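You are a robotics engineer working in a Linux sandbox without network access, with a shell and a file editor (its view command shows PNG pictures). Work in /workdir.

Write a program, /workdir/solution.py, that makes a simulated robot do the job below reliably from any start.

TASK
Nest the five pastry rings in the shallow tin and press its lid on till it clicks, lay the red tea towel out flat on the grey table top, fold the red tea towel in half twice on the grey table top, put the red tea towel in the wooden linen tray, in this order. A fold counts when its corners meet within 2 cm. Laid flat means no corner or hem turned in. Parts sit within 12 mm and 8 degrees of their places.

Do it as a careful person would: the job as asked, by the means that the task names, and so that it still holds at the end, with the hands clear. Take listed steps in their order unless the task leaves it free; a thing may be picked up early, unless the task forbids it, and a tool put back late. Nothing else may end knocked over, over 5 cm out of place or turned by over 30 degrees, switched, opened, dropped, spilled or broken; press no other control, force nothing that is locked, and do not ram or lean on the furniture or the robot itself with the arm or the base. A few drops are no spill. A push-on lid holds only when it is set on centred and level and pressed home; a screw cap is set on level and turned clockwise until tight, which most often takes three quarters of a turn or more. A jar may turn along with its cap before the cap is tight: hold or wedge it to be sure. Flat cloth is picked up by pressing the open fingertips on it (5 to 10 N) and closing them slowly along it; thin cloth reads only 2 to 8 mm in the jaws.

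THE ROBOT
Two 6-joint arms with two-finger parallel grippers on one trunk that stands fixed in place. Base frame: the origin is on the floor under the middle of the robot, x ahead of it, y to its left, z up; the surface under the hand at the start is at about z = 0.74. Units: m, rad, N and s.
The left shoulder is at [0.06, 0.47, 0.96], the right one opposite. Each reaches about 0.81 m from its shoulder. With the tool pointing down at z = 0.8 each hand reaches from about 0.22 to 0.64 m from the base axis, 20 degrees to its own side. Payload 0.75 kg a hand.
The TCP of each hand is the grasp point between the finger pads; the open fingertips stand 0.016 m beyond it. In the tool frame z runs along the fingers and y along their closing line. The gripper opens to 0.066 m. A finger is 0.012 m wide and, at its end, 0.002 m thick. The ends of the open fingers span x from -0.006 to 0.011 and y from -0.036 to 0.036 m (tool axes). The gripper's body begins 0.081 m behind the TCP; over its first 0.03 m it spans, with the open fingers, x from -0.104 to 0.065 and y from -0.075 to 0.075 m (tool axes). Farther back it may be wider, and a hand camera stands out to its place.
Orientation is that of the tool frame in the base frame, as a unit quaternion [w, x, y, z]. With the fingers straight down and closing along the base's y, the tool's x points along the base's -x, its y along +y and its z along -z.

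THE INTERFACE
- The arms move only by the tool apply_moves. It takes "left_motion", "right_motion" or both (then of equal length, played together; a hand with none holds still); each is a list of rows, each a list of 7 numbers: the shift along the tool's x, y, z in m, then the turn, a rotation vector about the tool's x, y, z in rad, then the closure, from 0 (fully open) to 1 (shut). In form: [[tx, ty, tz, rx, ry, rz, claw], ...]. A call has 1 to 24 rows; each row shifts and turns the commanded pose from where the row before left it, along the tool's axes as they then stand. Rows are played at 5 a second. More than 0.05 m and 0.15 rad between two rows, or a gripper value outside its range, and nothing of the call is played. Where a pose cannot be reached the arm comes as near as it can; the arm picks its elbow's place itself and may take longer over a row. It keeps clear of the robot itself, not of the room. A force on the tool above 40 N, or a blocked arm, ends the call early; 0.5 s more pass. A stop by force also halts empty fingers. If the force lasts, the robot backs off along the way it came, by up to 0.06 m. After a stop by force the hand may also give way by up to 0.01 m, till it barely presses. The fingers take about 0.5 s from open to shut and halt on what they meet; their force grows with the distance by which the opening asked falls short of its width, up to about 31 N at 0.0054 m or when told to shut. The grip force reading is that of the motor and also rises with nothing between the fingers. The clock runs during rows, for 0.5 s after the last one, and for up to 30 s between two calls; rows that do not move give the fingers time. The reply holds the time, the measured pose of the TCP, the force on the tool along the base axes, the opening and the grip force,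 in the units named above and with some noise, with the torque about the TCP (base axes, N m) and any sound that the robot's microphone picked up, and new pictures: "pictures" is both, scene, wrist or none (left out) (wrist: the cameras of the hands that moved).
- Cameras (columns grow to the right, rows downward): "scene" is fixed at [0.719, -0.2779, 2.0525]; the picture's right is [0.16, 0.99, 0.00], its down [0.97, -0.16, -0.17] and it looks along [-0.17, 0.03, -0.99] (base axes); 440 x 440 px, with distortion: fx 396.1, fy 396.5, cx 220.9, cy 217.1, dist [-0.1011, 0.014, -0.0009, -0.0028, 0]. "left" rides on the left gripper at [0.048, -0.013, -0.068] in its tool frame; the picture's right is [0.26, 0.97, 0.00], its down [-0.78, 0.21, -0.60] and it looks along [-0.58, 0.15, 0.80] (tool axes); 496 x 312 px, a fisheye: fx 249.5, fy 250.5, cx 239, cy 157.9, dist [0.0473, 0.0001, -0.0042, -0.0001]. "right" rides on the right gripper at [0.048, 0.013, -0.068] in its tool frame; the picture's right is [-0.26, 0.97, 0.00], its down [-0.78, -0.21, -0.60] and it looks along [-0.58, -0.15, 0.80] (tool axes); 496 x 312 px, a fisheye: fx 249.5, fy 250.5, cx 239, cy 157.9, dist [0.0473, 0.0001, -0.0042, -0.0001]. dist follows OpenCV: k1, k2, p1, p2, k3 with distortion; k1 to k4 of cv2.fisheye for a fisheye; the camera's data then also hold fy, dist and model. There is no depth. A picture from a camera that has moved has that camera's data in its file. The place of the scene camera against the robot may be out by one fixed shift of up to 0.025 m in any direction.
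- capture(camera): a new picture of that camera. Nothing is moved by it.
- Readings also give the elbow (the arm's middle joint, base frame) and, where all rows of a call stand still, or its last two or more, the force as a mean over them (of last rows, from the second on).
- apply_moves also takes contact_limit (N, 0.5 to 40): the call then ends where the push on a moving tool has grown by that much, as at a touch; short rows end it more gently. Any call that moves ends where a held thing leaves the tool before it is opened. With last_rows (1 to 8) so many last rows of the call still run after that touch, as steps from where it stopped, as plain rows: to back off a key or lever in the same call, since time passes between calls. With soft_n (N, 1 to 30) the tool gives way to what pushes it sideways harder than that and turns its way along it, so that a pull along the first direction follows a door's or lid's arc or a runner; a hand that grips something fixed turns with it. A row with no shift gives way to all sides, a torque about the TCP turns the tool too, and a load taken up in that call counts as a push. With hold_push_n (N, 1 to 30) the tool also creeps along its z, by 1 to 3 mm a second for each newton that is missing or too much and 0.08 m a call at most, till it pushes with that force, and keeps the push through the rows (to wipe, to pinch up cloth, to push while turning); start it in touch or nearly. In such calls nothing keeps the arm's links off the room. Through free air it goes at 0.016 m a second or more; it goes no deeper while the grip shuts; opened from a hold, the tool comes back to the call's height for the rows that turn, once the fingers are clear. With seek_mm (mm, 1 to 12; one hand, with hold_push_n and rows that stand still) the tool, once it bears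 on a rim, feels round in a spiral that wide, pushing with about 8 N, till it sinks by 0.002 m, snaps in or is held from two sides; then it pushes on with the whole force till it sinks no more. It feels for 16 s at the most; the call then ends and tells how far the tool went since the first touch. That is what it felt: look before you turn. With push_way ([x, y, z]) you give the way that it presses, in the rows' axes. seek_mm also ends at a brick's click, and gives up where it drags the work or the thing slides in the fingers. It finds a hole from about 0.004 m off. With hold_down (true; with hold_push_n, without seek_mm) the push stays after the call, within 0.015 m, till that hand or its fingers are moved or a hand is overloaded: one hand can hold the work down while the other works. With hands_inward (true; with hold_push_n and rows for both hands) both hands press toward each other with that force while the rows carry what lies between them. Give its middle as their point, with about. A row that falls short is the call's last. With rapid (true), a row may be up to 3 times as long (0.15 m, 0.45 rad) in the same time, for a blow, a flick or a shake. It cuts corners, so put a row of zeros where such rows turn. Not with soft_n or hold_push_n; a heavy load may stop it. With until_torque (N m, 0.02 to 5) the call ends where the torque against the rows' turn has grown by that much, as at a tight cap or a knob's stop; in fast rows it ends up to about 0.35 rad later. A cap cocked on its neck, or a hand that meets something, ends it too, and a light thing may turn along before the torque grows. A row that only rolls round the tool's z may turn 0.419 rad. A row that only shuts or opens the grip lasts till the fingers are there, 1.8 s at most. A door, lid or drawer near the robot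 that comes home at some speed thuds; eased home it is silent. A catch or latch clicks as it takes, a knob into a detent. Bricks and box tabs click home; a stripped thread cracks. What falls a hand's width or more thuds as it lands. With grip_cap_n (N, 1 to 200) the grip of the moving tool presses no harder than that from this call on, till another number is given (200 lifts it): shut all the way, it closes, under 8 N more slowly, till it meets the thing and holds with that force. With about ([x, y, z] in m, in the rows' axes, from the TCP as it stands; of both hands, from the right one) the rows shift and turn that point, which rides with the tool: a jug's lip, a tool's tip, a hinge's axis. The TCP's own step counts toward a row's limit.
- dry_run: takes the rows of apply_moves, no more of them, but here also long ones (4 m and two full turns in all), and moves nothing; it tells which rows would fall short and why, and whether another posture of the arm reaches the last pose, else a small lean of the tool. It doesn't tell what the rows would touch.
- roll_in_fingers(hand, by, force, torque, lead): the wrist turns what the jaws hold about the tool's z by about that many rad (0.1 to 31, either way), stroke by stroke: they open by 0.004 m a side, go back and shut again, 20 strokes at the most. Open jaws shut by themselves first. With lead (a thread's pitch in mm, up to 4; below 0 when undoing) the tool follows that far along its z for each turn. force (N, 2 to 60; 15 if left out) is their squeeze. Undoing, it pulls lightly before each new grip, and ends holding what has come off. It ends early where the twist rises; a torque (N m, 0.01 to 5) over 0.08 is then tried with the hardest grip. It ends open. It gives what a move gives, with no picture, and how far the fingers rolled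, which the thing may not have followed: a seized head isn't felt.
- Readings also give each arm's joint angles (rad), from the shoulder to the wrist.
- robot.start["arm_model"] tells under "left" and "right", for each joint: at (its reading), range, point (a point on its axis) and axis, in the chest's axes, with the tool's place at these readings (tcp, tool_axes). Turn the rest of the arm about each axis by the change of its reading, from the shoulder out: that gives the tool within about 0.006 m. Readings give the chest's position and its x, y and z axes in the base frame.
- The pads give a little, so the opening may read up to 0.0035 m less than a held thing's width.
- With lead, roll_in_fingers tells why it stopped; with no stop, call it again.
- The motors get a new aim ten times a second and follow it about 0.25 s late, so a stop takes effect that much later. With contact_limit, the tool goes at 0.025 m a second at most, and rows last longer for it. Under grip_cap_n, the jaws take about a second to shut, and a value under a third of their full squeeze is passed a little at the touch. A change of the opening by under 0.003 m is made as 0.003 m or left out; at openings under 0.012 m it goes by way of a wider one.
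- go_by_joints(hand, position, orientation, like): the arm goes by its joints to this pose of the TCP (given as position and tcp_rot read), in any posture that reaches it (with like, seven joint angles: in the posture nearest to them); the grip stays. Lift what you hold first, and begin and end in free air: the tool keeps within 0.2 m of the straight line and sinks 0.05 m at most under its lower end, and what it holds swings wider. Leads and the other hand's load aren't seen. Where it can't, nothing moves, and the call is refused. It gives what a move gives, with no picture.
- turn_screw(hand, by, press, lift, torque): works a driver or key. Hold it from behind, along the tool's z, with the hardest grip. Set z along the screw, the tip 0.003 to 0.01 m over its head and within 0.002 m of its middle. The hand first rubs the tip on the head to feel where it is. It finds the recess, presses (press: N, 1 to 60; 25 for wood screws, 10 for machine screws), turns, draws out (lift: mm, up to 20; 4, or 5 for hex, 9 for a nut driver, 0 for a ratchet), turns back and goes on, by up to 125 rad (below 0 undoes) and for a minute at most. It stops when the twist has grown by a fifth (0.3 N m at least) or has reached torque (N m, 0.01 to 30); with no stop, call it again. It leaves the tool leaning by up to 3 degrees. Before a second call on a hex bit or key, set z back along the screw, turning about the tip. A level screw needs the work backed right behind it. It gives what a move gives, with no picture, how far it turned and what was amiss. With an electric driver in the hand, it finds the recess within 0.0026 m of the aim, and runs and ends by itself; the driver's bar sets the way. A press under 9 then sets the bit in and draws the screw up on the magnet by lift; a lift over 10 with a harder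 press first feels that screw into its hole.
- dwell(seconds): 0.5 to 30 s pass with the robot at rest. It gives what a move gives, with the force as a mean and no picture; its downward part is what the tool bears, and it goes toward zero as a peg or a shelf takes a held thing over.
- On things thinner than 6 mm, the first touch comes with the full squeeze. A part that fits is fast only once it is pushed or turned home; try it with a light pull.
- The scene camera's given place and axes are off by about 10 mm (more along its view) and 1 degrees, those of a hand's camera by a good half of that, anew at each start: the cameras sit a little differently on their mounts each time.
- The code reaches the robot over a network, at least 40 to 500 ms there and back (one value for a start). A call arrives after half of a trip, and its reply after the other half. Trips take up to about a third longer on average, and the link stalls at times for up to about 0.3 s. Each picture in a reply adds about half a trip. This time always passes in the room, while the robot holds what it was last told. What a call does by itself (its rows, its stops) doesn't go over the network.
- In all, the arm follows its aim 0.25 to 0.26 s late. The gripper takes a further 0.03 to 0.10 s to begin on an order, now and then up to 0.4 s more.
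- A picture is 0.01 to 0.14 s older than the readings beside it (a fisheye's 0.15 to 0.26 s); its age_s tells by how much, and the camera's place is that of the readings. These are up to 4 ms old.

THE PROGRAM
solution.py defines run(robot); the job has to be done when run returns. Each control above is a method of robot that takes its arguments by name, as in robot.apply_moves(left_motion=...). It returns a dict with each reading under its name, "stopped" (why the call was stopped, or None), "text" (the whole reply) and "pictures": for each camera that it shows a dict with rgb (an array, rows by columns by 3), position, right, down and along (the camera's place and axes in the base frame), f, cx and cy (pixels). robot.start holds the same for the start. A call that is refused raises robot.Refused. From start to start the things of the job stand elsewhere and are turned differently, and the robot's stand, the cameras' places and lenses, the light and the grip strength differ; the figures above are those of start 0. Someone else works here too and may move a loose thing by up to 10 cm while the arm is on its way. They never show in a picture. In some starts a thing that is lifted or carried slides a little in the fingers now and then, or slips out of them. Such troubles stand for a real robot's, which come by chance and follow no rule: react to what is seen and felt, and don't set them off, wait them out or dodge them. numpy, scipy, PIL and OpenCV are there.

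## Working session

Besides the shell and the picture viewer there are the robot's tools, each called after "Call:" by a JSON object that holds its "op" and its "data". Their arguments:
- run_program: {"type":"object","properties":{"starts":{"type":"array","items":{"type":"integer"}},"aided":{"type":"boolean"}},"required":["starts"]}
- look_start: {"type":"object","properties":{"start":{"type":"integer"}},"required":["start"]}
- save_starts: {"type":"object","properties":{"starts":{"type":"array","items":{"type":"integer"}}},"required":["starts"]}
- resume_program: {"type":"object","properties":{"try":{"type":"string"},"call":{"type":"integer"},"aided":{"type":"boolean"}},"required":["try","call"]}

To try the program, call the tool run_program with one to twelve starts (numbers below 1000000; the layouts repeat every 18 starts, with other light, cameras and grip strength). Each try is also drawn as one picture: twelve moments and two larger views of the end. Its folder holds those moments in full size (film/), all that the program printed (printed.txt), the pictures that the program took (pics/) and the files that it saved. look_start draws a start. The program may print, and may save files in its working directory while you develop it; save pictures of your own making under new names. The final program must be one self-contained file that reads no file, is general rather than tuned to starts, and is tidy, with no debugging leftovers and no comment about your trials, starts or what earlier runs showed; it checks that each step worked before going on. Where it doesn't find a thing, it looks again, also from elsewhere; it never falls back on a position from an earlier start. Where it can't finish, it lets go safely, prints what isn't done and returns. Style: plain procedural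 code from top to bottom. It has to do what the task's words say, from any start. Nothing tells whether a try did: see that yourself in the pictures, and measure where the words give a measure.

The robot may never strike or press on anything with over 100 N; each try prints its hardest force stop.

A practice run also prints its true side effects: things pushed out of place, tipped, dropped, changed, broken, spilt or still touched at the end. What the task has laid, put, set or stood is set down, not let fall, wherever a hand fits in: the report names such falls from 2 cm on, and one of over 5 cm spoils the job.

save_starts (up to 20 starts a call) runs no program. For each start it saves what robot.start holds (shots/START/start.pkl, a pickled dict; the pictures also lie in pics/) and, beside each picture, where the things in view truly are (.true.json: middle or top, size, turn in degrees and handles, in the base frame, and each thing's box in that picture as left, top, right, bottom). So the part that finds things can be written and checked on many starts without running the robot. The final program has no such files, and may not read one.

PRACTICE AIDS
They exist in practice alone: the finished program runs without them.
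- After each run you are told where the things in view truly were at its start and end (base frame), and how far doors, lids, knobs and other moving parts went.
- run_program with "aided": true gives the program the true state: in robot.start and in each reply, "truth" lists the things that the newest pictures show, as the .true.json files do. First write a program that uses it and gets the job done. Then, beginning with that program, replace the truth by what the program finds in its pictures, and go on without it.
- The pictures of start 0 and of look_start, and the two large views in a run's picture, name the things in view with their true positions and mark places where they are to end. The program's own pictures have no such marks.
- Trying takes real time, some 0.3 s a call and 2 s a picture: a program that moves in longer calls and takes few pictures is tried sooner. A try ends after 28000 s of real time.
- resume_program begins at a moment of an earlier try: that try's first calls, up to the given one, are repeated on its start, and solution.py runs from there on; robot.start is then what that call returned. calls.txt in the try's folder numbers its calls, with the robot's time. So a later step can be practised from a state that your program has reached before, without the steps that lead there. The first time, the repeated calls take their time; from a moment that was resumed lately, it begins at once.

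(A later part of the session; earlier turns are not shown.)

View /workdir/v/a.png

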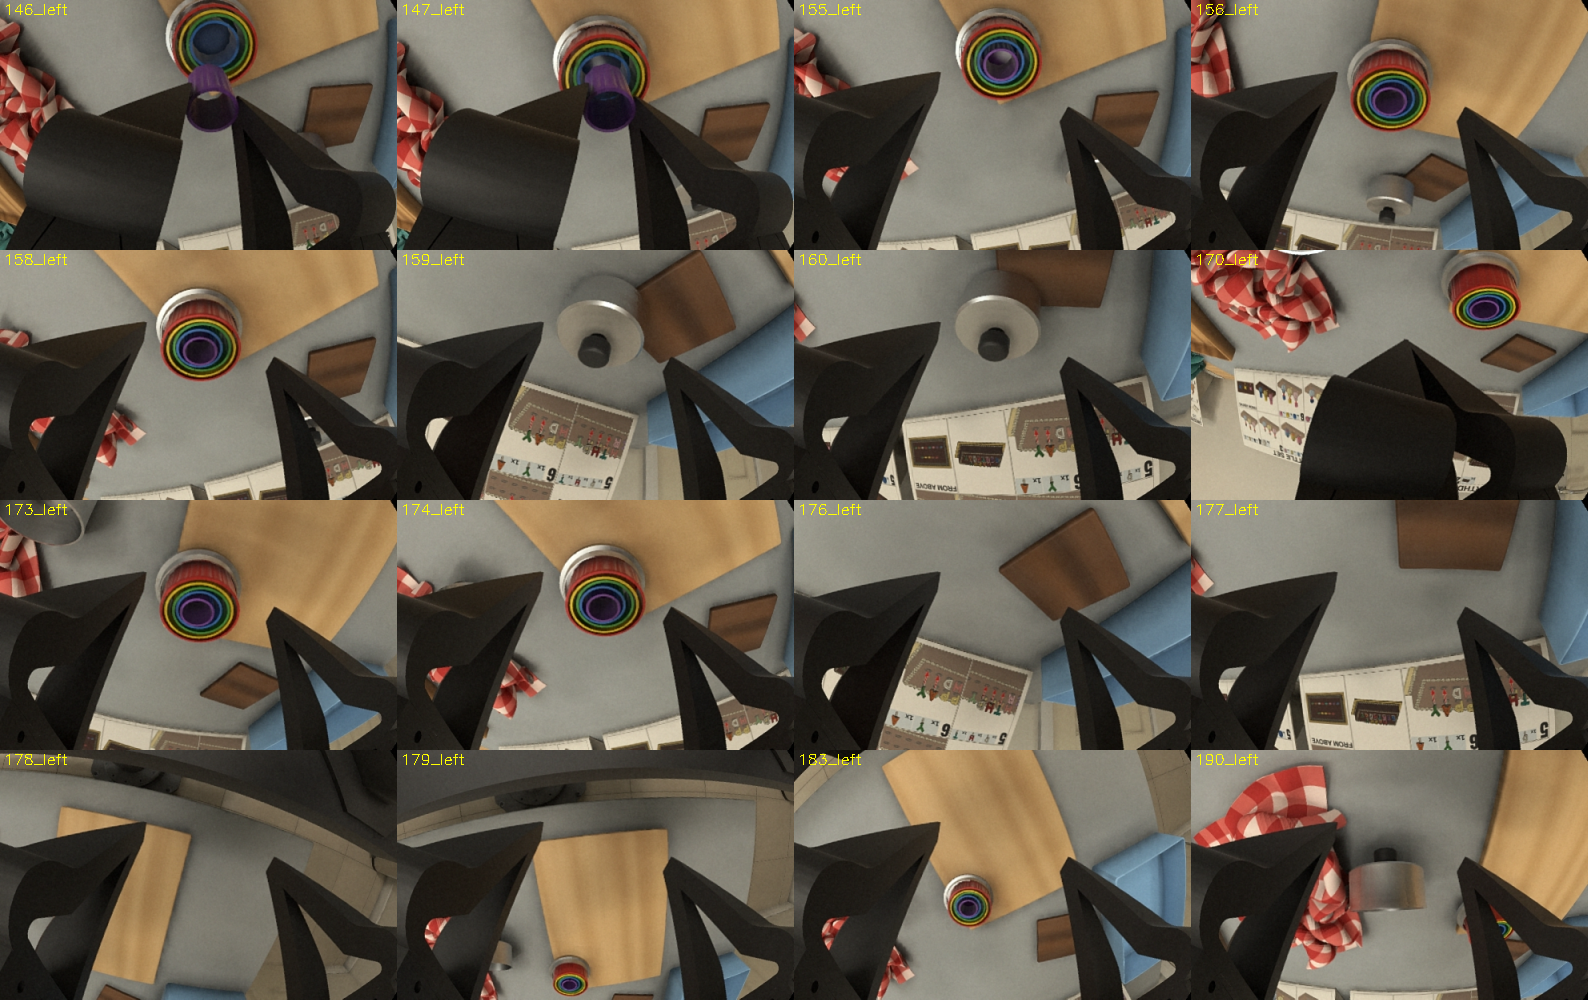

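```bash
cd /workdir; ls runs/136_start87; cat sp.py; ls -t *.py | head -8; python3 t143.py 135 2>&1 | tail -60; grep -n "TUBES" src/50_round.py | head; sed -n 1,30p src/50_round.py
```

```text
calls.txt
film
film.png
pics
printed.txt
solution.py
import numpy as np, itertools
def show(T):
    for n,c in T.items():
        c=np.array(c)*1000; P=list(itertools.combinations(range(4),2))
        xy=[np.linalg.norm((c[i]-c[j])[:2]) for i,j in P]; d=[np.linalg.norm(c[i]-c[j]) for i,j in P]
        k=int(np.argmax(d)); print(n,'xy %.1f 3d %.1f'%(max(xy),max(d)),'ABCD'[P[k][0]]+'ABCD'[P[k][1]],'from mean %.1f'%np.linalg.norm(c-c.mean(0),axis=1).max(),'A,B,C-D (y,x):',[(int(round(v[1])),int(round(v[0]))) for v in c[:3]-c[3]])
sp.py
final_v2.py
lib.py
solution.py
t197.py
t195.py
t196.py
t194.py
38 fl1 |1 A -9,-4,17   B -9,10,15   |2 A 5,2,1      B 3,-6,3     C 5,1,5      [9/9] |Y A -2,9,2     B -7,2,5     C -6,5,5     [9/9]
41 fl1 |1 A -12,-2,16  B -18,22,16  |2 A -1,3,9     B -3,2,9     C -4,-5,11   [9/13] |Y A -3,6,5     B -2,12,6    C -11,-3,2   [18/18]
43 fl1 |1 A -17,-2,5   B -10,14,18  |2 A 9,9,0      B 20,13,4    C 12,13,7    [24/25] |Y A 1,3,2      B 10,9,4     C -5,12,11   [16/17]
44 fl1 |1 A -9,-10,18  B -13,15,8   |2 A 5,2,6      B 3,4,7      C 10,10,7    [14/16] |Y A 2,4,3      B 2,-1,4     C 9,5,5      [11/12]
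45 fl3 |1 A -8,1,12    B -17,19,7   |2 A 8,4,4      B 11,2,16    C 9,11,6     [14/20]
46 fl1 |1 A -20,-3,2   B -15,18,17  |2 A 5,10,1     B 5,-1,0     C 9,0,5      [11/12] |Y A 4,7,1      B 5,-7,0     C 11,-10,1   [18/18]
47 fl1 |1 A -15,-10,17 B -7,8,9     |2 A 2,5,4      B 2,9,5      C 3,-1,10    [10/11] |Y A -3,0,2     B -2,-2,3    C -15,-15,14 [21/25]
51 fl1 |1 A -9,-7,17   B -28,22,12  |2 A 3,7,4      B -8,-6,8    C -3,-4,8    [17/17] |Y A -2,0,2     B -10,-12,8  C -7,-9,8    [16/17]
52 fl2 |1 A -2,-6,16   B -16,14,10  |2 A 4,-5,5     B 8,-6,6     C 8,-6,8     [10/13] |Y A 1,-11,3    B 4,-13,4    C 10,-13,4   [16/17]
53 fl1 |1 A -5,-3,13   B -5,11,14   |2 A 3,1,1      B 6,-6,5     C 5,4,5      [10/10] |Y A -5,2,2     B -4,-4,4    C -21,1,7    [21/22]
62 fl1 |1 A -2,-7,14   B -8,9,6     |2 A 0,-2,2     B 6,-8,7     C 6,-5,8     [10/12] |Y A 0,-2,2     B -2,-10,8   C -11,-9,6   [14/16]
64 fl2 |1 A -24,-10,19 B -3,33,21   |2 A -25,-45,8  B -10,-47,0  C -17,-19,3  [51/52] |Y A -21,-44,6  B -3,-40,0   C -26,-18,4  [49/49]
9:TUBES = {name: [(r - WALL, r, 0.0, RING_HEIGHT)] for name, r in RINGS.items()}     # radii and heights of the parts
10:TUBES['tin'] = [(0.0, 0.035, 0.0, 0.004), (0.030, 0.035, 0.004, 0.006), (0.030, 0.0306, 0.006, 0.0135)]
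11:TUBES['lid'] = [(0.0, 0.034, 0.0, 0.031), (0.0, 0.0323, 0.031, 0.0335), (0.0, 0.0063, 0.0335, 0.0415),
40:    for inner, outer, low, high in TUBES[name]:
58:    for _, r, low, high in TUBES[name]:
92:    half = TUBES[name][-1][3] / 2
166:    half = TUBES[name][-1][3] / 2
189:        pose = (pose[0] + TUBES[name][-1][3] * pose[1], -pose[1])
211:    return pose[0] + TUBES[name][-1][3] / 2 * pose[1]


# ---------------------------------------------------------------- seeing the rings, the tin and the lid

RINGS = {'red': 0.028, 'yellow': 0.024, 'green': 0.020, 'blue': 0.016, 'purple': 0.012}     # outer radii
RING_HEIGHT = 0.030
WALL = 0.002
SEEN, SURE = 0.33, 0.52     # scores of a fit
TUBES = {name: [(r - WALL, r, 0.0, RING_HEIGHT)] for name, r in RINGS.items()}     # radii and heights of the parts
TUBES['tin'] = [(0.0, 0.035, 0.0, 0.004), (0.030, 0.035, 0.004, 0.006), (0.030, 0.0306, 0.006, 0.0135)]
TUBES['lid'] = [(0.0, 0.034, 0.0, 0.031), (0.0, 0.0323, 0.031, 0.0335), (0.0, 0.0063, 0.0335, 0.0415),
                (0.0, 0.011, 0.0415, 0.0523)]
EDGES = {name: [(r - 0.0003, 0.0), (r - WALL, 0.0), (r, RING_HEIGHT), (r - WALL, RING_HEIGHT)]
         for name, r in RINGS.items()}
EDGES['tin'] = [(0.035, 0.006), (0.0303, 0.0135), (0.030, 0.004)]
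EDGES['lid'] = [(0.034, 0.0), (0.034, 0.031), (0.0323, 0.0335), (0.0063, 0.0335), (0.011, 0.0415), (0.0108, 0.0523)]
TINTS = {   # against the table's tint; the plain ones are table, wood, tub and other cloth
    'red': [(0.62, -0.25), (1.0, -0.15)], 'yellow': [(0.2, -0.7), (0.25, -1.3)],
    'green': [(-0.02, -0.45), (-0.22, -0.36), (-0.5, -0.7)],
    'blue': [(0.02, 0.18), (-0.12, 0.36), (-0.45, 0.52)], 'purple': [(0.33, 0.22), (0.6, 0.8)],
    'plain': [(0.0, 0.0), (0.12, -0.16), (0.24, -0.31), (0.35, -0.45), (-0.13, 0.11), (-0.27, 0.22), (-0.45, -0.02)]}


def ring_colours(view):
    """Add to a picture each pixel's likeness to each ring."""
    t = view['tint']
    away = {name: np.min([norm(t - np.float32(m)) for m in marks], axis=0) for name, marks in TINTS.items()}
    for name in RINGS:
        rival = np.min([d for other, d in away.items() if other != name], axis=0)
        view[name] = np.clip(0.5 + (rival - away[name]) / 0.3, 0, 1)
```

```bash
cd /workdir; python3 t143.py 134 2>&1 | tail -50; cat exp/full.py; grep -n "def best_stance" -A32 src/50_round.py; cat runs/136_start87/printed.txt | tail
```

```text
36 fl1 |1 A -7,-2,14   B -6,19,15   |2 A 3,0,3      B 8,2,5      C 7,0,6      [9/10] |Y A 0,-2,3     B 4,0,7      C 0,13,8     [15/16]
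41 fl1 |1 A -9,-6,15   B -12,13,7   |2 A -3,3,7     B 9,17,12    C 2,5,11     [19/23] |Y A -14,0,3    B -3,4,12    C -21,-10,4  [23/24]
43 fl1 |1 A -15,-7,20  B -3,11,17   |2 A 3,-2,8     B 28,6,0     C 14,19,10   [28/28] |Y A -2,-9,2    B 18,-13,0   C 4,8,7      [25/26]
44 fl1 |1 A -16,-6,14  B -11,8,4    |2 A 1,9,2      B 3,12,8     C -2,3,8     [12/14] |Y A 3,10,2     B 2,10,11    C -8,5,7     [12/15]
45 fl1 |1 A -10,-2,14  B -19,22,11  |2 A 3,5,5      B 31,8,0     C 14,-4,12   [32/32] |Y A -3,7,2     B 18,2,0     C -7,-8,3    [27/27]
46 fl1 |1 A -7,-7,17   B -18,15,12  |2 A 4,3,4      B 10,11,7    C 8,6,7      [15/17] |Y A -4,2,4     B -2,8,11    C -17,3,7    [17/18]
47 fl1 |1 A -11,-7,18  B -21,14,7   |2 A 3,2,8      B 17,32,16   C 9,16,14    [36/39] |Y A -2,2,6     B 14,26,21   C -90,11,7   [105/106]
48 fl1 |1 A -9,0,14    B -5,19,4    |2 A 6,3,5      B 5,0,8      C 4,7,8      [9/12] |Y A 0,2,5      B 0,2,12     C -6,11,10   [13/16]
51 fl1 |1 A -20,1,1    B -34,10,0   |2 A 3,20,1     B 0,21,8     C -8,-4,3    [26/27] |Y A -11,19,2   B -23,23,12  C -33,-7,1   [34/35]
62 fl1 |1 A -6,2,12    B -18,19,13  |2 A 0,4,7      B 9,18,4     C 11,7,6     [20/21] |Y A -7,2,4     B 3,15,3     C -13,4,5    [20/20]
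63 fl1 |1 A -12,-5,17  B -7,17,4    |2 A 4,7,2      B 10,2,7     C 9,4,8      [10/13] |Y A -1,4,2     B 3,4,9      C 0,18,13    [18/22]
64 fl1 |1 A -18,-6,17  B -14,14,5   |2 A 3,10,3     B 10,11,4    C 14,12,5    [18/19] |Y A -3,11,5    B 2,17,12    C -8,7,8     [17/21]

def cache_calibration():
    pickle.dump({k: S[k] for k in ('errors', 'mount', 'fingers', 'views')}, open('cal.pkl', 'wb'))
_run = run
def run(robot):
    S['limit'] = 1150; S['variant'] = start_number() % 2; S['pics'] = []
    try:
        _run(robot)
    except Exception:
        print('Error', traceback.format_exc()[-700:])
    save(); savelog()
182:def best_stance(name, place, views, others):
183-    """The best fit of a thing seen about this place, whichever way it rests."""
184-    trust = np.diag([0.01] * 3 + [0.3] * 3) ** 2
185-    rough = [fit_round(name, pose, views, (10, 7, 5, 3), others, trust) for pose in stances(name, place)]
186-    fine = [fit_round(name, pose, views, (4, 3, 2, 1.5), others, trust) for pose, _ in sorted(rough, key=second)[-3:]]
187-    pose, score = max(fine, key=second)
188-    if pose[1][2] < 0:
189-        pose = (pose[0] + TUBES[name][-1][3] * pose[1], -pose[1])
190-    return pose, score * (0.73 < middle_of(name, pose)[2] < 0.83)
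191-
192-
193-def second(pair):
194-    return pair[1]
195-
196-
197-def search_round(name, views, others):
198-    """Poses at which the pictures show something like this thing, with their scores, the best first."""
199-    found = []
200-    for place in hunches(name, views):
201-        near = showing(views, place, 4)
202-        if near and (name in RINGS or all(norm((place - foot)[:2]) > 0.025 for foot, _ in others.values())):
203-            pose, score = best_stance(name, place, near, others)
204-            found.append((pose, score * (1.0 if len(near) > 1 else 0.8)))
205-            if found[-1][1] > SURE:
206-                break
207-    return sorted(found, key=second, reverse=True)
208-
209-
210-def middle_of(name, pose):
211-    return pose[0] + TUBES[name][-1][3] / 2 * pose[1]
212-
213-
214-def rim_scores(name, view, middles, axis):
Stopped because the lid would not snap on. Not done: press the lid on, lay the towel flat, fold it twice, put it in the tray.
```

```bash
cd /workdir; sed -n 30,181p src/50_round.py; cat exp/dev.py | head -80
```

```text
        view[name] = np.clip(0.5 + (rival - away[name]) / 0.3, 0, 1)
    return view


def crosses(name, pose, eye, points, margin=0.0, until=1.0):
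    """Whether the rays from the eye to the points (or so many times as far) pass through a round thing."""
    M = swing(UP, pose[1])
    o, d = (eye - pose[0]) @ M, (points - eye) @ M
    nearest = -(d[:, :2] @ o[:2]) / np.maximum(norm(d[:, :2]) ** 2, 1e-12)
    hit = np.zeros(len(points), bool)
    for inner, outer, low, high in TUBES[name]:
        t = (np.array([[low - margin], [high + margin]]) - o[2]) / (d[:, 2] + 1e-12)
        t0, t1 = np.maximum(t.min(0), 0), np.minimum(t.max(0), until)
        r0, r1, least = (norm(o[:2] + k[:, None] * d[:, :2]) for k in (t0, t1, np.clip(nearest, t0, t1)))
        hit |= (t0 < t1) & (least < outer + margin) & (np.maximum(r0, r1) > inner - margin)
    return hit


def outline(name, pose, eye, others):
    """The visible edges of a round thing: points, normals across the line of sight, and the side the thing is on."""
    foot, axis = pose
    M = swing(UP, axis)
    points, tangents = [], []
    for r, z in EDGES[name]:
        a = np.linspace(0, 2 * np.pi, int(20 + 1200 * r), endpoint=False)
        points.append(np.c_[r * np.cos(a), r * np.sin(a), z + 0 * a])
        tangents.append(np.c_[-np.sin(a), np.cos(a), 0 * a])
    o = (eye - foot) @ M
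    for _, r, low, high in TUBES[name]:
        if high - low > 0.011 and norm(o[:2]) > 1.2 * r:
            z = np.arange(low + 0.002, high - 0.001, 0.003)
            for a in np.arctan2(o[1], o[0]) + np.array([-1, 1]) * np.arccos(r / norm(o[:2])):
                points.append(np.c_[r * np.cos(a) + 0 * z, r * np.sin(a) + 0 * z, z])
                tangents.append(np.tile(UP, (len(z), 1)))
    points = foot + np.concatenate(points) @ M.T
    normals = unit(np.cross(points - eye, np.concatenate(tangents) @ M.T))
    side = crosses(name, pose, eye, points + 0.0005 * normals, until=9) * 1 \
        - crosses(name, pose, eye, points - 0.0005 * normals, until=9)
    seen = ~crosses(name, pose, eye, points, margin=-0.0003) & ((side != 0) | (name not in RINGS))
    for other, place in others.items():
        seen &= ~crosses(other, place, eye, points, margin=0.0004)
    return points[seen], normals[seen], side[seen]


def edge_profiles(name, view, points, normals, side, reach):
    """How much each offset along the normals (half pixels, up to reach) looks like an edge of this thing."""
    offsets = np.arange(-reach - 1.5, reach + 1.75, 0.5)
    pixel = norm(points - view['place']) / view['f']
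    uv = project(view, points[:, None] + (pixel[:, None] * normals)[:, None] * offsets[:, None])
    shade, free = sample(view['shade'], uv), sample(view['free'], uv)
    strength = norm(shade[:, 4:-2] - shade[:, 2:-4])
    strength = strength / (strength + 0.08)
    if name in RINGS:
        like = sample(view[name], uv)
        strength *= np.clip(side[:, None] * (like[:, 6:] - like[:, :-6]) * 2, 0, 1)
    return strength * (np.minimum(free[:, 6:], free[:, :-6]) > 0.99), offsets[3:-3], pixel, free[:, len(offsets) // 2] > 0.99


def fit_round(name, pose, views, reaches=(8, 5, 3, 2, 1.5), others=None, trust=None):
    """Lay the outline of a round thing on its edges in the pictures. Returns its foot and axis, and a score to 1.

    trust is the information matrix (shift, turn about the middle) with which the given pose is known."""
    half = TUBES[name][-1][3] / 2
    middle, axis = pose[0] + half * pose[1], pose[1]
    trust = np.diag([0.02] * 3 + [0.5] * 3) ** 2 if trust is None else trust
    prior = np.linalg.inv(trust)
    moved, score = np.zeros(6), 0.0
    for reach in reaches:
        slopes, misses, weights, scores = [], [], [], []
        for view in views:
            points, normals, side = outline(name, (middle - half * axis, axis), view['place'], others or {})
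            if len(points) < 5:
                continue
            strength, offsets, pixel, free = edge_profiles(name, view, points, normals, side, reach)
            liking = strength ** 2 * np.exp(-(offsets / reach) ** 2)
            peak = liking * (np.abs(offsets - offsets[liking.argmax(1)][:, None]) < 1.1) * liking
            slopes.append(np.c_[normals, np.cross(points - middle, normals)] / pixel[:, None])
            misses.append(peak @ offsets / (peak.sum(1) + 1e-12))
            weights.append(liking.max(1))
            scores.append(strength[free, len(offsets) // 2])
        if not slopes:
            break
        J, miss, weight = np.concatenate(slopes), np.concatenate(misses), np.concatenate(weights)
        step = np.zeros(6)
        for _ in range(4):
            w = 0.3 * weight / (1 + ((miss - J @ step) / (0.25 * reach + 0.2)) ** 2) / (0.1 * reach ** 2 + 0.2)
            step = np.linalg.solve(J.T @ (w[:, None] * J) + prior, J.T @ (w * miss) - prior @ moved)
        moved += step
        middle, axis = middle + step[:3], rot(step[3:]) @ axis
        score = np.concatenate(scores).sum() / max(len(np.concatenate(scores)), 30)
    return (middle - half * axis, axis), score


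def peaks(field, count, apart):
    """The places of the highest local tops of a field."""
    tops = np.argwhere((field == ndimage.maximum_filter(field, apart)) & (field > 0))
    return tops[np.argsort(-field[tuple(tops.T)])[:count]]


def ring_kernel(radius, step, width, sides):
    """A filter that answers to a circle of this radius against circles larger or smaller by each of sides."""
    g = np.arange(-int(0.05 / step), int(0.05 / step) + 1) * step
    bands = [np.exp(-((np.hypot(*np.meshgrid(g, g)) - radius - d) / width) ** 2) for d in (0, *sides)]
    bands = [band / band.sum() for band in bands]
    return (bands[0] - np.mean(bands[1:], axis=0)).astype(np.float32)


def hunches(name, views):
    """Places on the table where one of the pictures shows something like this thing."""
    step, found = 0.0015, []
    height = {'tin': 0.754, 'lid': 0.792}.get(name, 0.777)
    P = plane((0.12, -0.16), (0.80, 0.56), height, step)
    for view in views:
        uv = project(view, P)
        free = sample(view['free'], uv) * (norm(P - view['place']) < 0.48)
        if name in RINGS:
            field, kernel = sample(view[name], uv), ring_kernel(RINGS[name] - 0.001, step, 0.003, (0.014,))
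        elif name == 'lid':
            field = -sample(cv2.GaussianBlur(view['shade'].max(2), (0, 0), 1), uv)
            kernel = ring_kernel(0.004, step, 0.005, (0.014, 0.019))
        else:
            shade = cv2.GaussianBlur(sample(view['shade'], uv), (0, 0), 0.7)
            field = np.hypot(norm(np.gradient(shade, axis=0)), norm(np.gradient(shade, axis=1)))
            field, kernel = field / (field + 0.03), ring_kernel(0.033, step, 0.0035, (-0.014, 0.011))
        answer = cv2.filter2D(field * free, -1, kernel) * (cv2.filter2D(free, -1, np.abs(kernel)) > 1.85)
        answer[P[..., 0] < 0.18] = 0
        found += [(answer[i, j], P[i, j], view) for i, j in peaks(answer, 3, 15)]
    places = []
    for _, p, view in sorted(found, key=lambda f: -f[0]):
        if all(norm(p - other) > 0.012 for other in places):
            places.append(p)
    return places[:7]


def stances(name, place):
    """Poses in which a thing seen about here may rest: level, leaning on the board's edge, or on its side."""
    half = TUBES[name][-1][3] / 2
    poses = [(at_height(place, z), UP) for z in (0.741, 0.752)]
    for way in range(0, 360, 90):
        axis = unit(UP + (0.16 if name == 'lid' else 0.36) * level(way))
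        poses.append((at_height(place, 0.746 + half) - half * axis, axis))
    if name in RINGS:
        poses += [(at_height(place, 0.742 + RINGS[name]) - half * level(way), level(way)) for way in (0, 45, 90, 135)]
    return poses


def showing(views, point, count):
    """The pictures that show a point from nearest by."""
    good = [v for v in views if sample(v['free'], project(v, point)[None])[0] > 0.5]
    return sorted(good, key=lambda v: norm(v['place'] - point))[:count]




# ---- development harness
import pickle, time, os
np.set_printoptions(precision=4, suppress=True, linewidth=200)
LOG = []
_call = call
def call(control, **arguments):
    if S['reading']['clock'] > S.get('limit', 1e9): raise RuntimeError('time limit')
    S.setdefault('heard', '')
    reply = _call(control, **arguments)
    if reply.get('heard'): print('HEARD', reply['heard'])
    if control != 'capture':
        S['n'] = S.get('n', 0) + 1
    LOG.append(dict(control=control, n=S.get('n', 0), r={k: v for k, v in reply.items() if k != 'text'}, cmd=dict(S['command']), claw=dict(S['claw']), tag=S.get('tag', '')))
    return reply
def save(name='state'):
    pickle.dump({k: v for k, v in S.items() if k != 'robot'}, open(name + '.pkl', 'wb'))
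    print('saved', name, 'at call', S.get('n'), 'clock', S['reading']['clock'])
def savelog():
    pickle.dump(LOG, open('log.pkl', 'wb'))
def restore(robot, path):
    S.update(pickle.load(open(path, 'rb')))
    S['robot'] = robot
    S['reading'] = {**S['reading'], **robot.start}
def show(h, p=None, tag=''):
    P, R = tool(h)
    r = S['reading']
    print(tag, h, r['clock'], 'at', P, '' if p is None else 'err %s' % np.round((P - p) * 1000, 1), 'F', r[h + '_contact_force'], 'gap', gap(h), r[h + '_grip_force'])
def truth():
    r = call('capture', camera='scene')
    return {t['name']: t for t in r['truth']}
def start_number():
    return int(os.getcwd().split('start')[-1].split('_')[0])
def quick(robot):
    begin(robot)
    path = '/workdir/cal/%d.pkl' % start_number()
    if os.path.exists(path):
        S.update(pickle.load(open(path, 'rb')))
        return False
    S['views'] = survey()
    pickle.dump({k: S[k] for k in ('errors', 'mount', 'fingers', 'views')}, open(path, 'wb'))
    return True
def towel_truth(tag=''):
    t = truth().get('red tea towel')
    if t is None:
        print(tag, 'towel not in view'); return None
    c = np.array(t['own_corners'])
    print(tag, 'towel', c.round(3).tolist(), 'open', t['lies_open'], 'top', t['top_z'], 'sides', norm(c - np.roll(c, -1, 0)).round(3), {k: v for k, v in t.items() if k not in ('own_corners', 'corners', 'name', 'box', 'lies_open', 'top_z', 'centre')})
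    return c
import builtins, sys
def print(*a, **k):
    if os.path.basename(os.path.dirname(os.getcwd())) == 'runs':
        with open('out.txt', 'a') as f: builtins.print('[%s]' % S.get('reading', {}).get('clock', 0), *a, file=f)
    else:
        builtins.print(*a, **k)
def rejoin(robot, folder):
    restore(robot, '/workdir/runs/%s/state.pkl' % folder)
    log = pickle.load(open('/workdir/runs/%s/log.pkl' % folder, 'rb'))
    entry = [l for l in log if l['control'] != 'capture' and l['r'].get('clock', 0) <= robot.start['clock'] + 0.01][-1]
    S['command'], S['claw'], S['adrift'] = dict(entry['cmd']), dict(entry['claw']), set()
    S['reading'] = {**S['reading'], **entry['r'], **robot.start}
    print('rejoined at', entry['r']['clock'], robot.start['clock'])
def tname(n): return {'tin':'shallow tin','lid':'deep tin lid'}.get(n,n+' pastry ring')
def trace(what, name, pose, score, views, *more):
    T = {t['name']: t for t in S['reading'].get('truth', [])}.get(tname(name))
    print(what, name, 'score %.2f' % score, 'foot', (pose[0] * 1000).round(1), 'tilt %.1f' % degrees_between(pose[1], UP), '' if T is None else 'true %s %s' % (((middle_of(name, pose) - T['centre']) * 1000).round(), T['tilt']), *more)
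    S.setdefault('trace', []).append(dict(what=what, name=name, pose=pose, score=score, clock=S['reading']['clock'], others=others_than(name), held=S['held'], views=[{k: v[k] for k in v if k not in ('tint', 'shade', 'free', 'with held', *RINGS)} for v in views]))
def save(name='state'):
    slim = lambda v: {k: v[k] for k in v if k not in ('tint', 'shade', 'free', 'with held', *RINGS)}
    pickle.dump({k: ([slim(x) for x in v] if k in ('views', 'pics', 'over') else v) for k, v in S.items() if k != 'robot'}, open(name + '.pkl', 'wb'))
    print('saved', name, 'at call', S.get('n'), 'clock', S['reading']['clock'])
def keep_chart(plan, corners=()):
    views = S.get('charted'); views = views if isinstance(views, list) else [views]
    P = plan['points']; best = np.zeros(P.shape[:2]); im = np.zeros(P.shape[:2] + (3,), np.uint8)
    for v in views:
        uv = project(v, P); d = v['place'] - P; w = ((sample(v['free'], uv) > 0.99) + 1e-3) * d[..., 2] / norm(d) ** 3
        m = w > best; im[m] = sample(v['rgb'], uv)[m]; best = np.maximum(best, w)
    im = im[:, :, ::-1].copy(); c = (plan['cloth'] > 0.55).astype(np.uint8)
    im[(c - cv2.erode(c, disc(1))) > 0] = (0, 255, 0)
```

```bash
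cd /workdir; P=runs/136_start87/pics; python3 up.py v/a.png 0.8 4 $P/190_left.png $P/191_left.png $P/192_left.png $P/194_left.png $P/196_left.png $P/207_left.png $P/209_left.png $P/221_left.png $P/223_left.png $P/232_left.png $P/236_left.png $P/250_left.png; grep -n "def hand_axes" -A8 src/*.py; grep -n "def handiest" -A28 src/*.py; grep -n "def fly" -A40 src/20_motion.py
```

```text
src/10_base.py:90:def hand_axes(yaw=0.0, tilt=0.0, roll=0.0):
src/10_base.py-91-    """Fingers down and camera facing heading yaw; tilt swings the fingertips forward (degrees)."""
src/10_base.py-92-    return rot_z(np.radians(yaw)) @ rot_y(-np.radians(tilt)) @ rot([np.radians(roll), 0, 0]) @ np.diag([-1.0, 1.0, -1.0])
src/10_base.py-93-
src/10_base.py-94-
src/10_base.py-95-# ---------------------------------------------------------------- arm model
src/10_base.py-96-
src/10_base.py-97-def shoulder(h):
src/10_base.py-98-    return np.array([0.06, 0.47 * SIDE[h], 0.96])
src/20_motion.py:156:def handiest(h, choices, hindrance=None):
src/20_motion.py-157-    """Of choices (cost, pose, more places to be reached with its axes), the pose that suits the arm best."""
src/20_motion.py-158-    best = (np.inf, None)
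src/20_motion.py-159-    for cost, (p, R), places in sorted(choices, key=lambda choice: choice[0]):
src/20_motion.py-160-        if cost >= best[0]:
src/20_motion.py-161-            break
src/20_motion.py-162-        room = min(slack(h, place, R) for place in (p, *places))
src/20_motion.py-163-        cost += 15 * max(0.0, 0.14 - room) + 50 * max(0.0, 0.04 - room)
src/20_motion.py-164-        if cost < best[0] and room > 0:
src/20_motion.py-165-            best = min(best, (cost + (hindrance(p, R) if hindrance else 0), (p, R)), key=lambda choice: choice[0])
src/20_motion.py-166-    if best[1] is None:
src/20_motion.py-167-        raise Trouble('a place is out of reach')
src/20_motion.py-168-    return best[1]
src/20_motion.py-169-
src/20_motion.py-170-
src/20_motion.py-171-def claw_for(width):
src/20_motion.py-172-    return 1 - min(width, JAW) / JAW
src/20_motion.py-173-
src/20_motion.py-174-
src/20_motion.py-175-def jaws(widths, rows=3, **options):
src/20_motion.py-176-    """Open or shut the fingers gradually while the hands stay."""
src/20_motion.py-177-    claws = {h: list(np.linspace(S['claw'][h], claw_for(w), rows + 1)[1:]) + [claw_for(w)] for h, w in widths.items()}
src/20_motion.py-178-    return play({h: [S['command'][h]] * (rows + 1) for h in widths}, claws, **options)
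src/20_motion.py-179-
src/20_motion.py-180-
src/20_motion.py-181-def begin(robot):
src/20_motion.py-182-    S.update(robot=robot, reading=dict(robot.start), adrift=set(), heard='', held=None, things={}, drawn=0.0)
src/20_motion.py-183-    S['command'] = {h: read_pose(h) for h in HANDS}
src/20_motion.py-184-    S['claw'] = {h: claw_for(gap(h)) for h in HANDS}
140:def fly_both(goals, height, claw=None, **options):
141-    """One or both hands go up to a safe height, across, and down to their goals."""
142-    for h in S['adrift'] & set(goals):
143-        resync(h)
144-    starts = {h: raised(tool(h), height) for h in goals}
145-    across = routes(starts, {h: raised(goal, height) for h, goal in goals.items()})
146-    up = int(any(starts[h][0][2] > tool(h)[0][2] + 0.003 for h in goals))
147-    down = int(any(p[2] < height for p, _ in goals.values()))
148-    return travel({h: [starts[h]] * up + across[h] + [goals[h]] * down for h in goals},
149-                  claws=None if claw is None else {h: claw for h in goals}, **options)
150-
151-
152:def fly(h, goal, height, claw=None, **options):
153-    return fly_both({h: goal}, height, claw, **options)
154-
155-
156-def handiest(h, choices, hindrance=None):
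157-    """Of choices (cost, pose, more places to be reached with its axes), the pose that suits the arm best."""
158-    best = (np.inf, None)
159-    for cost, (p, R), places in sorted(choices, key=lambda choice: choice[0]):
160-        if cost >= best[0]:
161-            break
162-        room = min(slack(h, place, R) for place in (p, *places))
163-        cost += 15 * max(0.0, 0.14 - room) + 50 * max(0.0, 0.04 - room)
164-        if cost < best[0] and room > 0:
165-            best = min(best, (cost + (hindrance(p, R) if hindrance else 0), (p, R)), key=lambda choice: choice[0])
166-    if best[1] is None:
167-        raise Trouble('a place is out of reach')
168-    return best[1]
169-
170-
171-def claw_for(width):
172-    return 1 - min(width, JAW) / JAW
173-
174-
175-def jaws(widths, rows=3, **options):
176-    """Open or shut the fingers gradually while the hands stay."""
177-    claws = {h: list(np.linspace(S['claw'][h], claw_for(w), rows + 1)[1:]) + [claw_for(w)] for h, w in widths.items()}
178-    return play({h: [S['command'][h]] * (rows + 1) for h in widths}, claws, **options)
179-
180-
181-def begin(robot):
182-    S.update(robot=robot, reading=dict(robot.start), adrift=set(), heard='', held=None, things={}, drawn=0.0)
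183-    S['command'] = {h: read_pose(h) for h in HANDS}
184-    S['claw'] = {h: claw_for(gap(h)) for h in HANDS}
185-    S['errors'] = {h: np.zeros(24) for h in HANDS}
186-    S['lead'] = {h: np.zeros((2, 6)) for h in HANDS}
```

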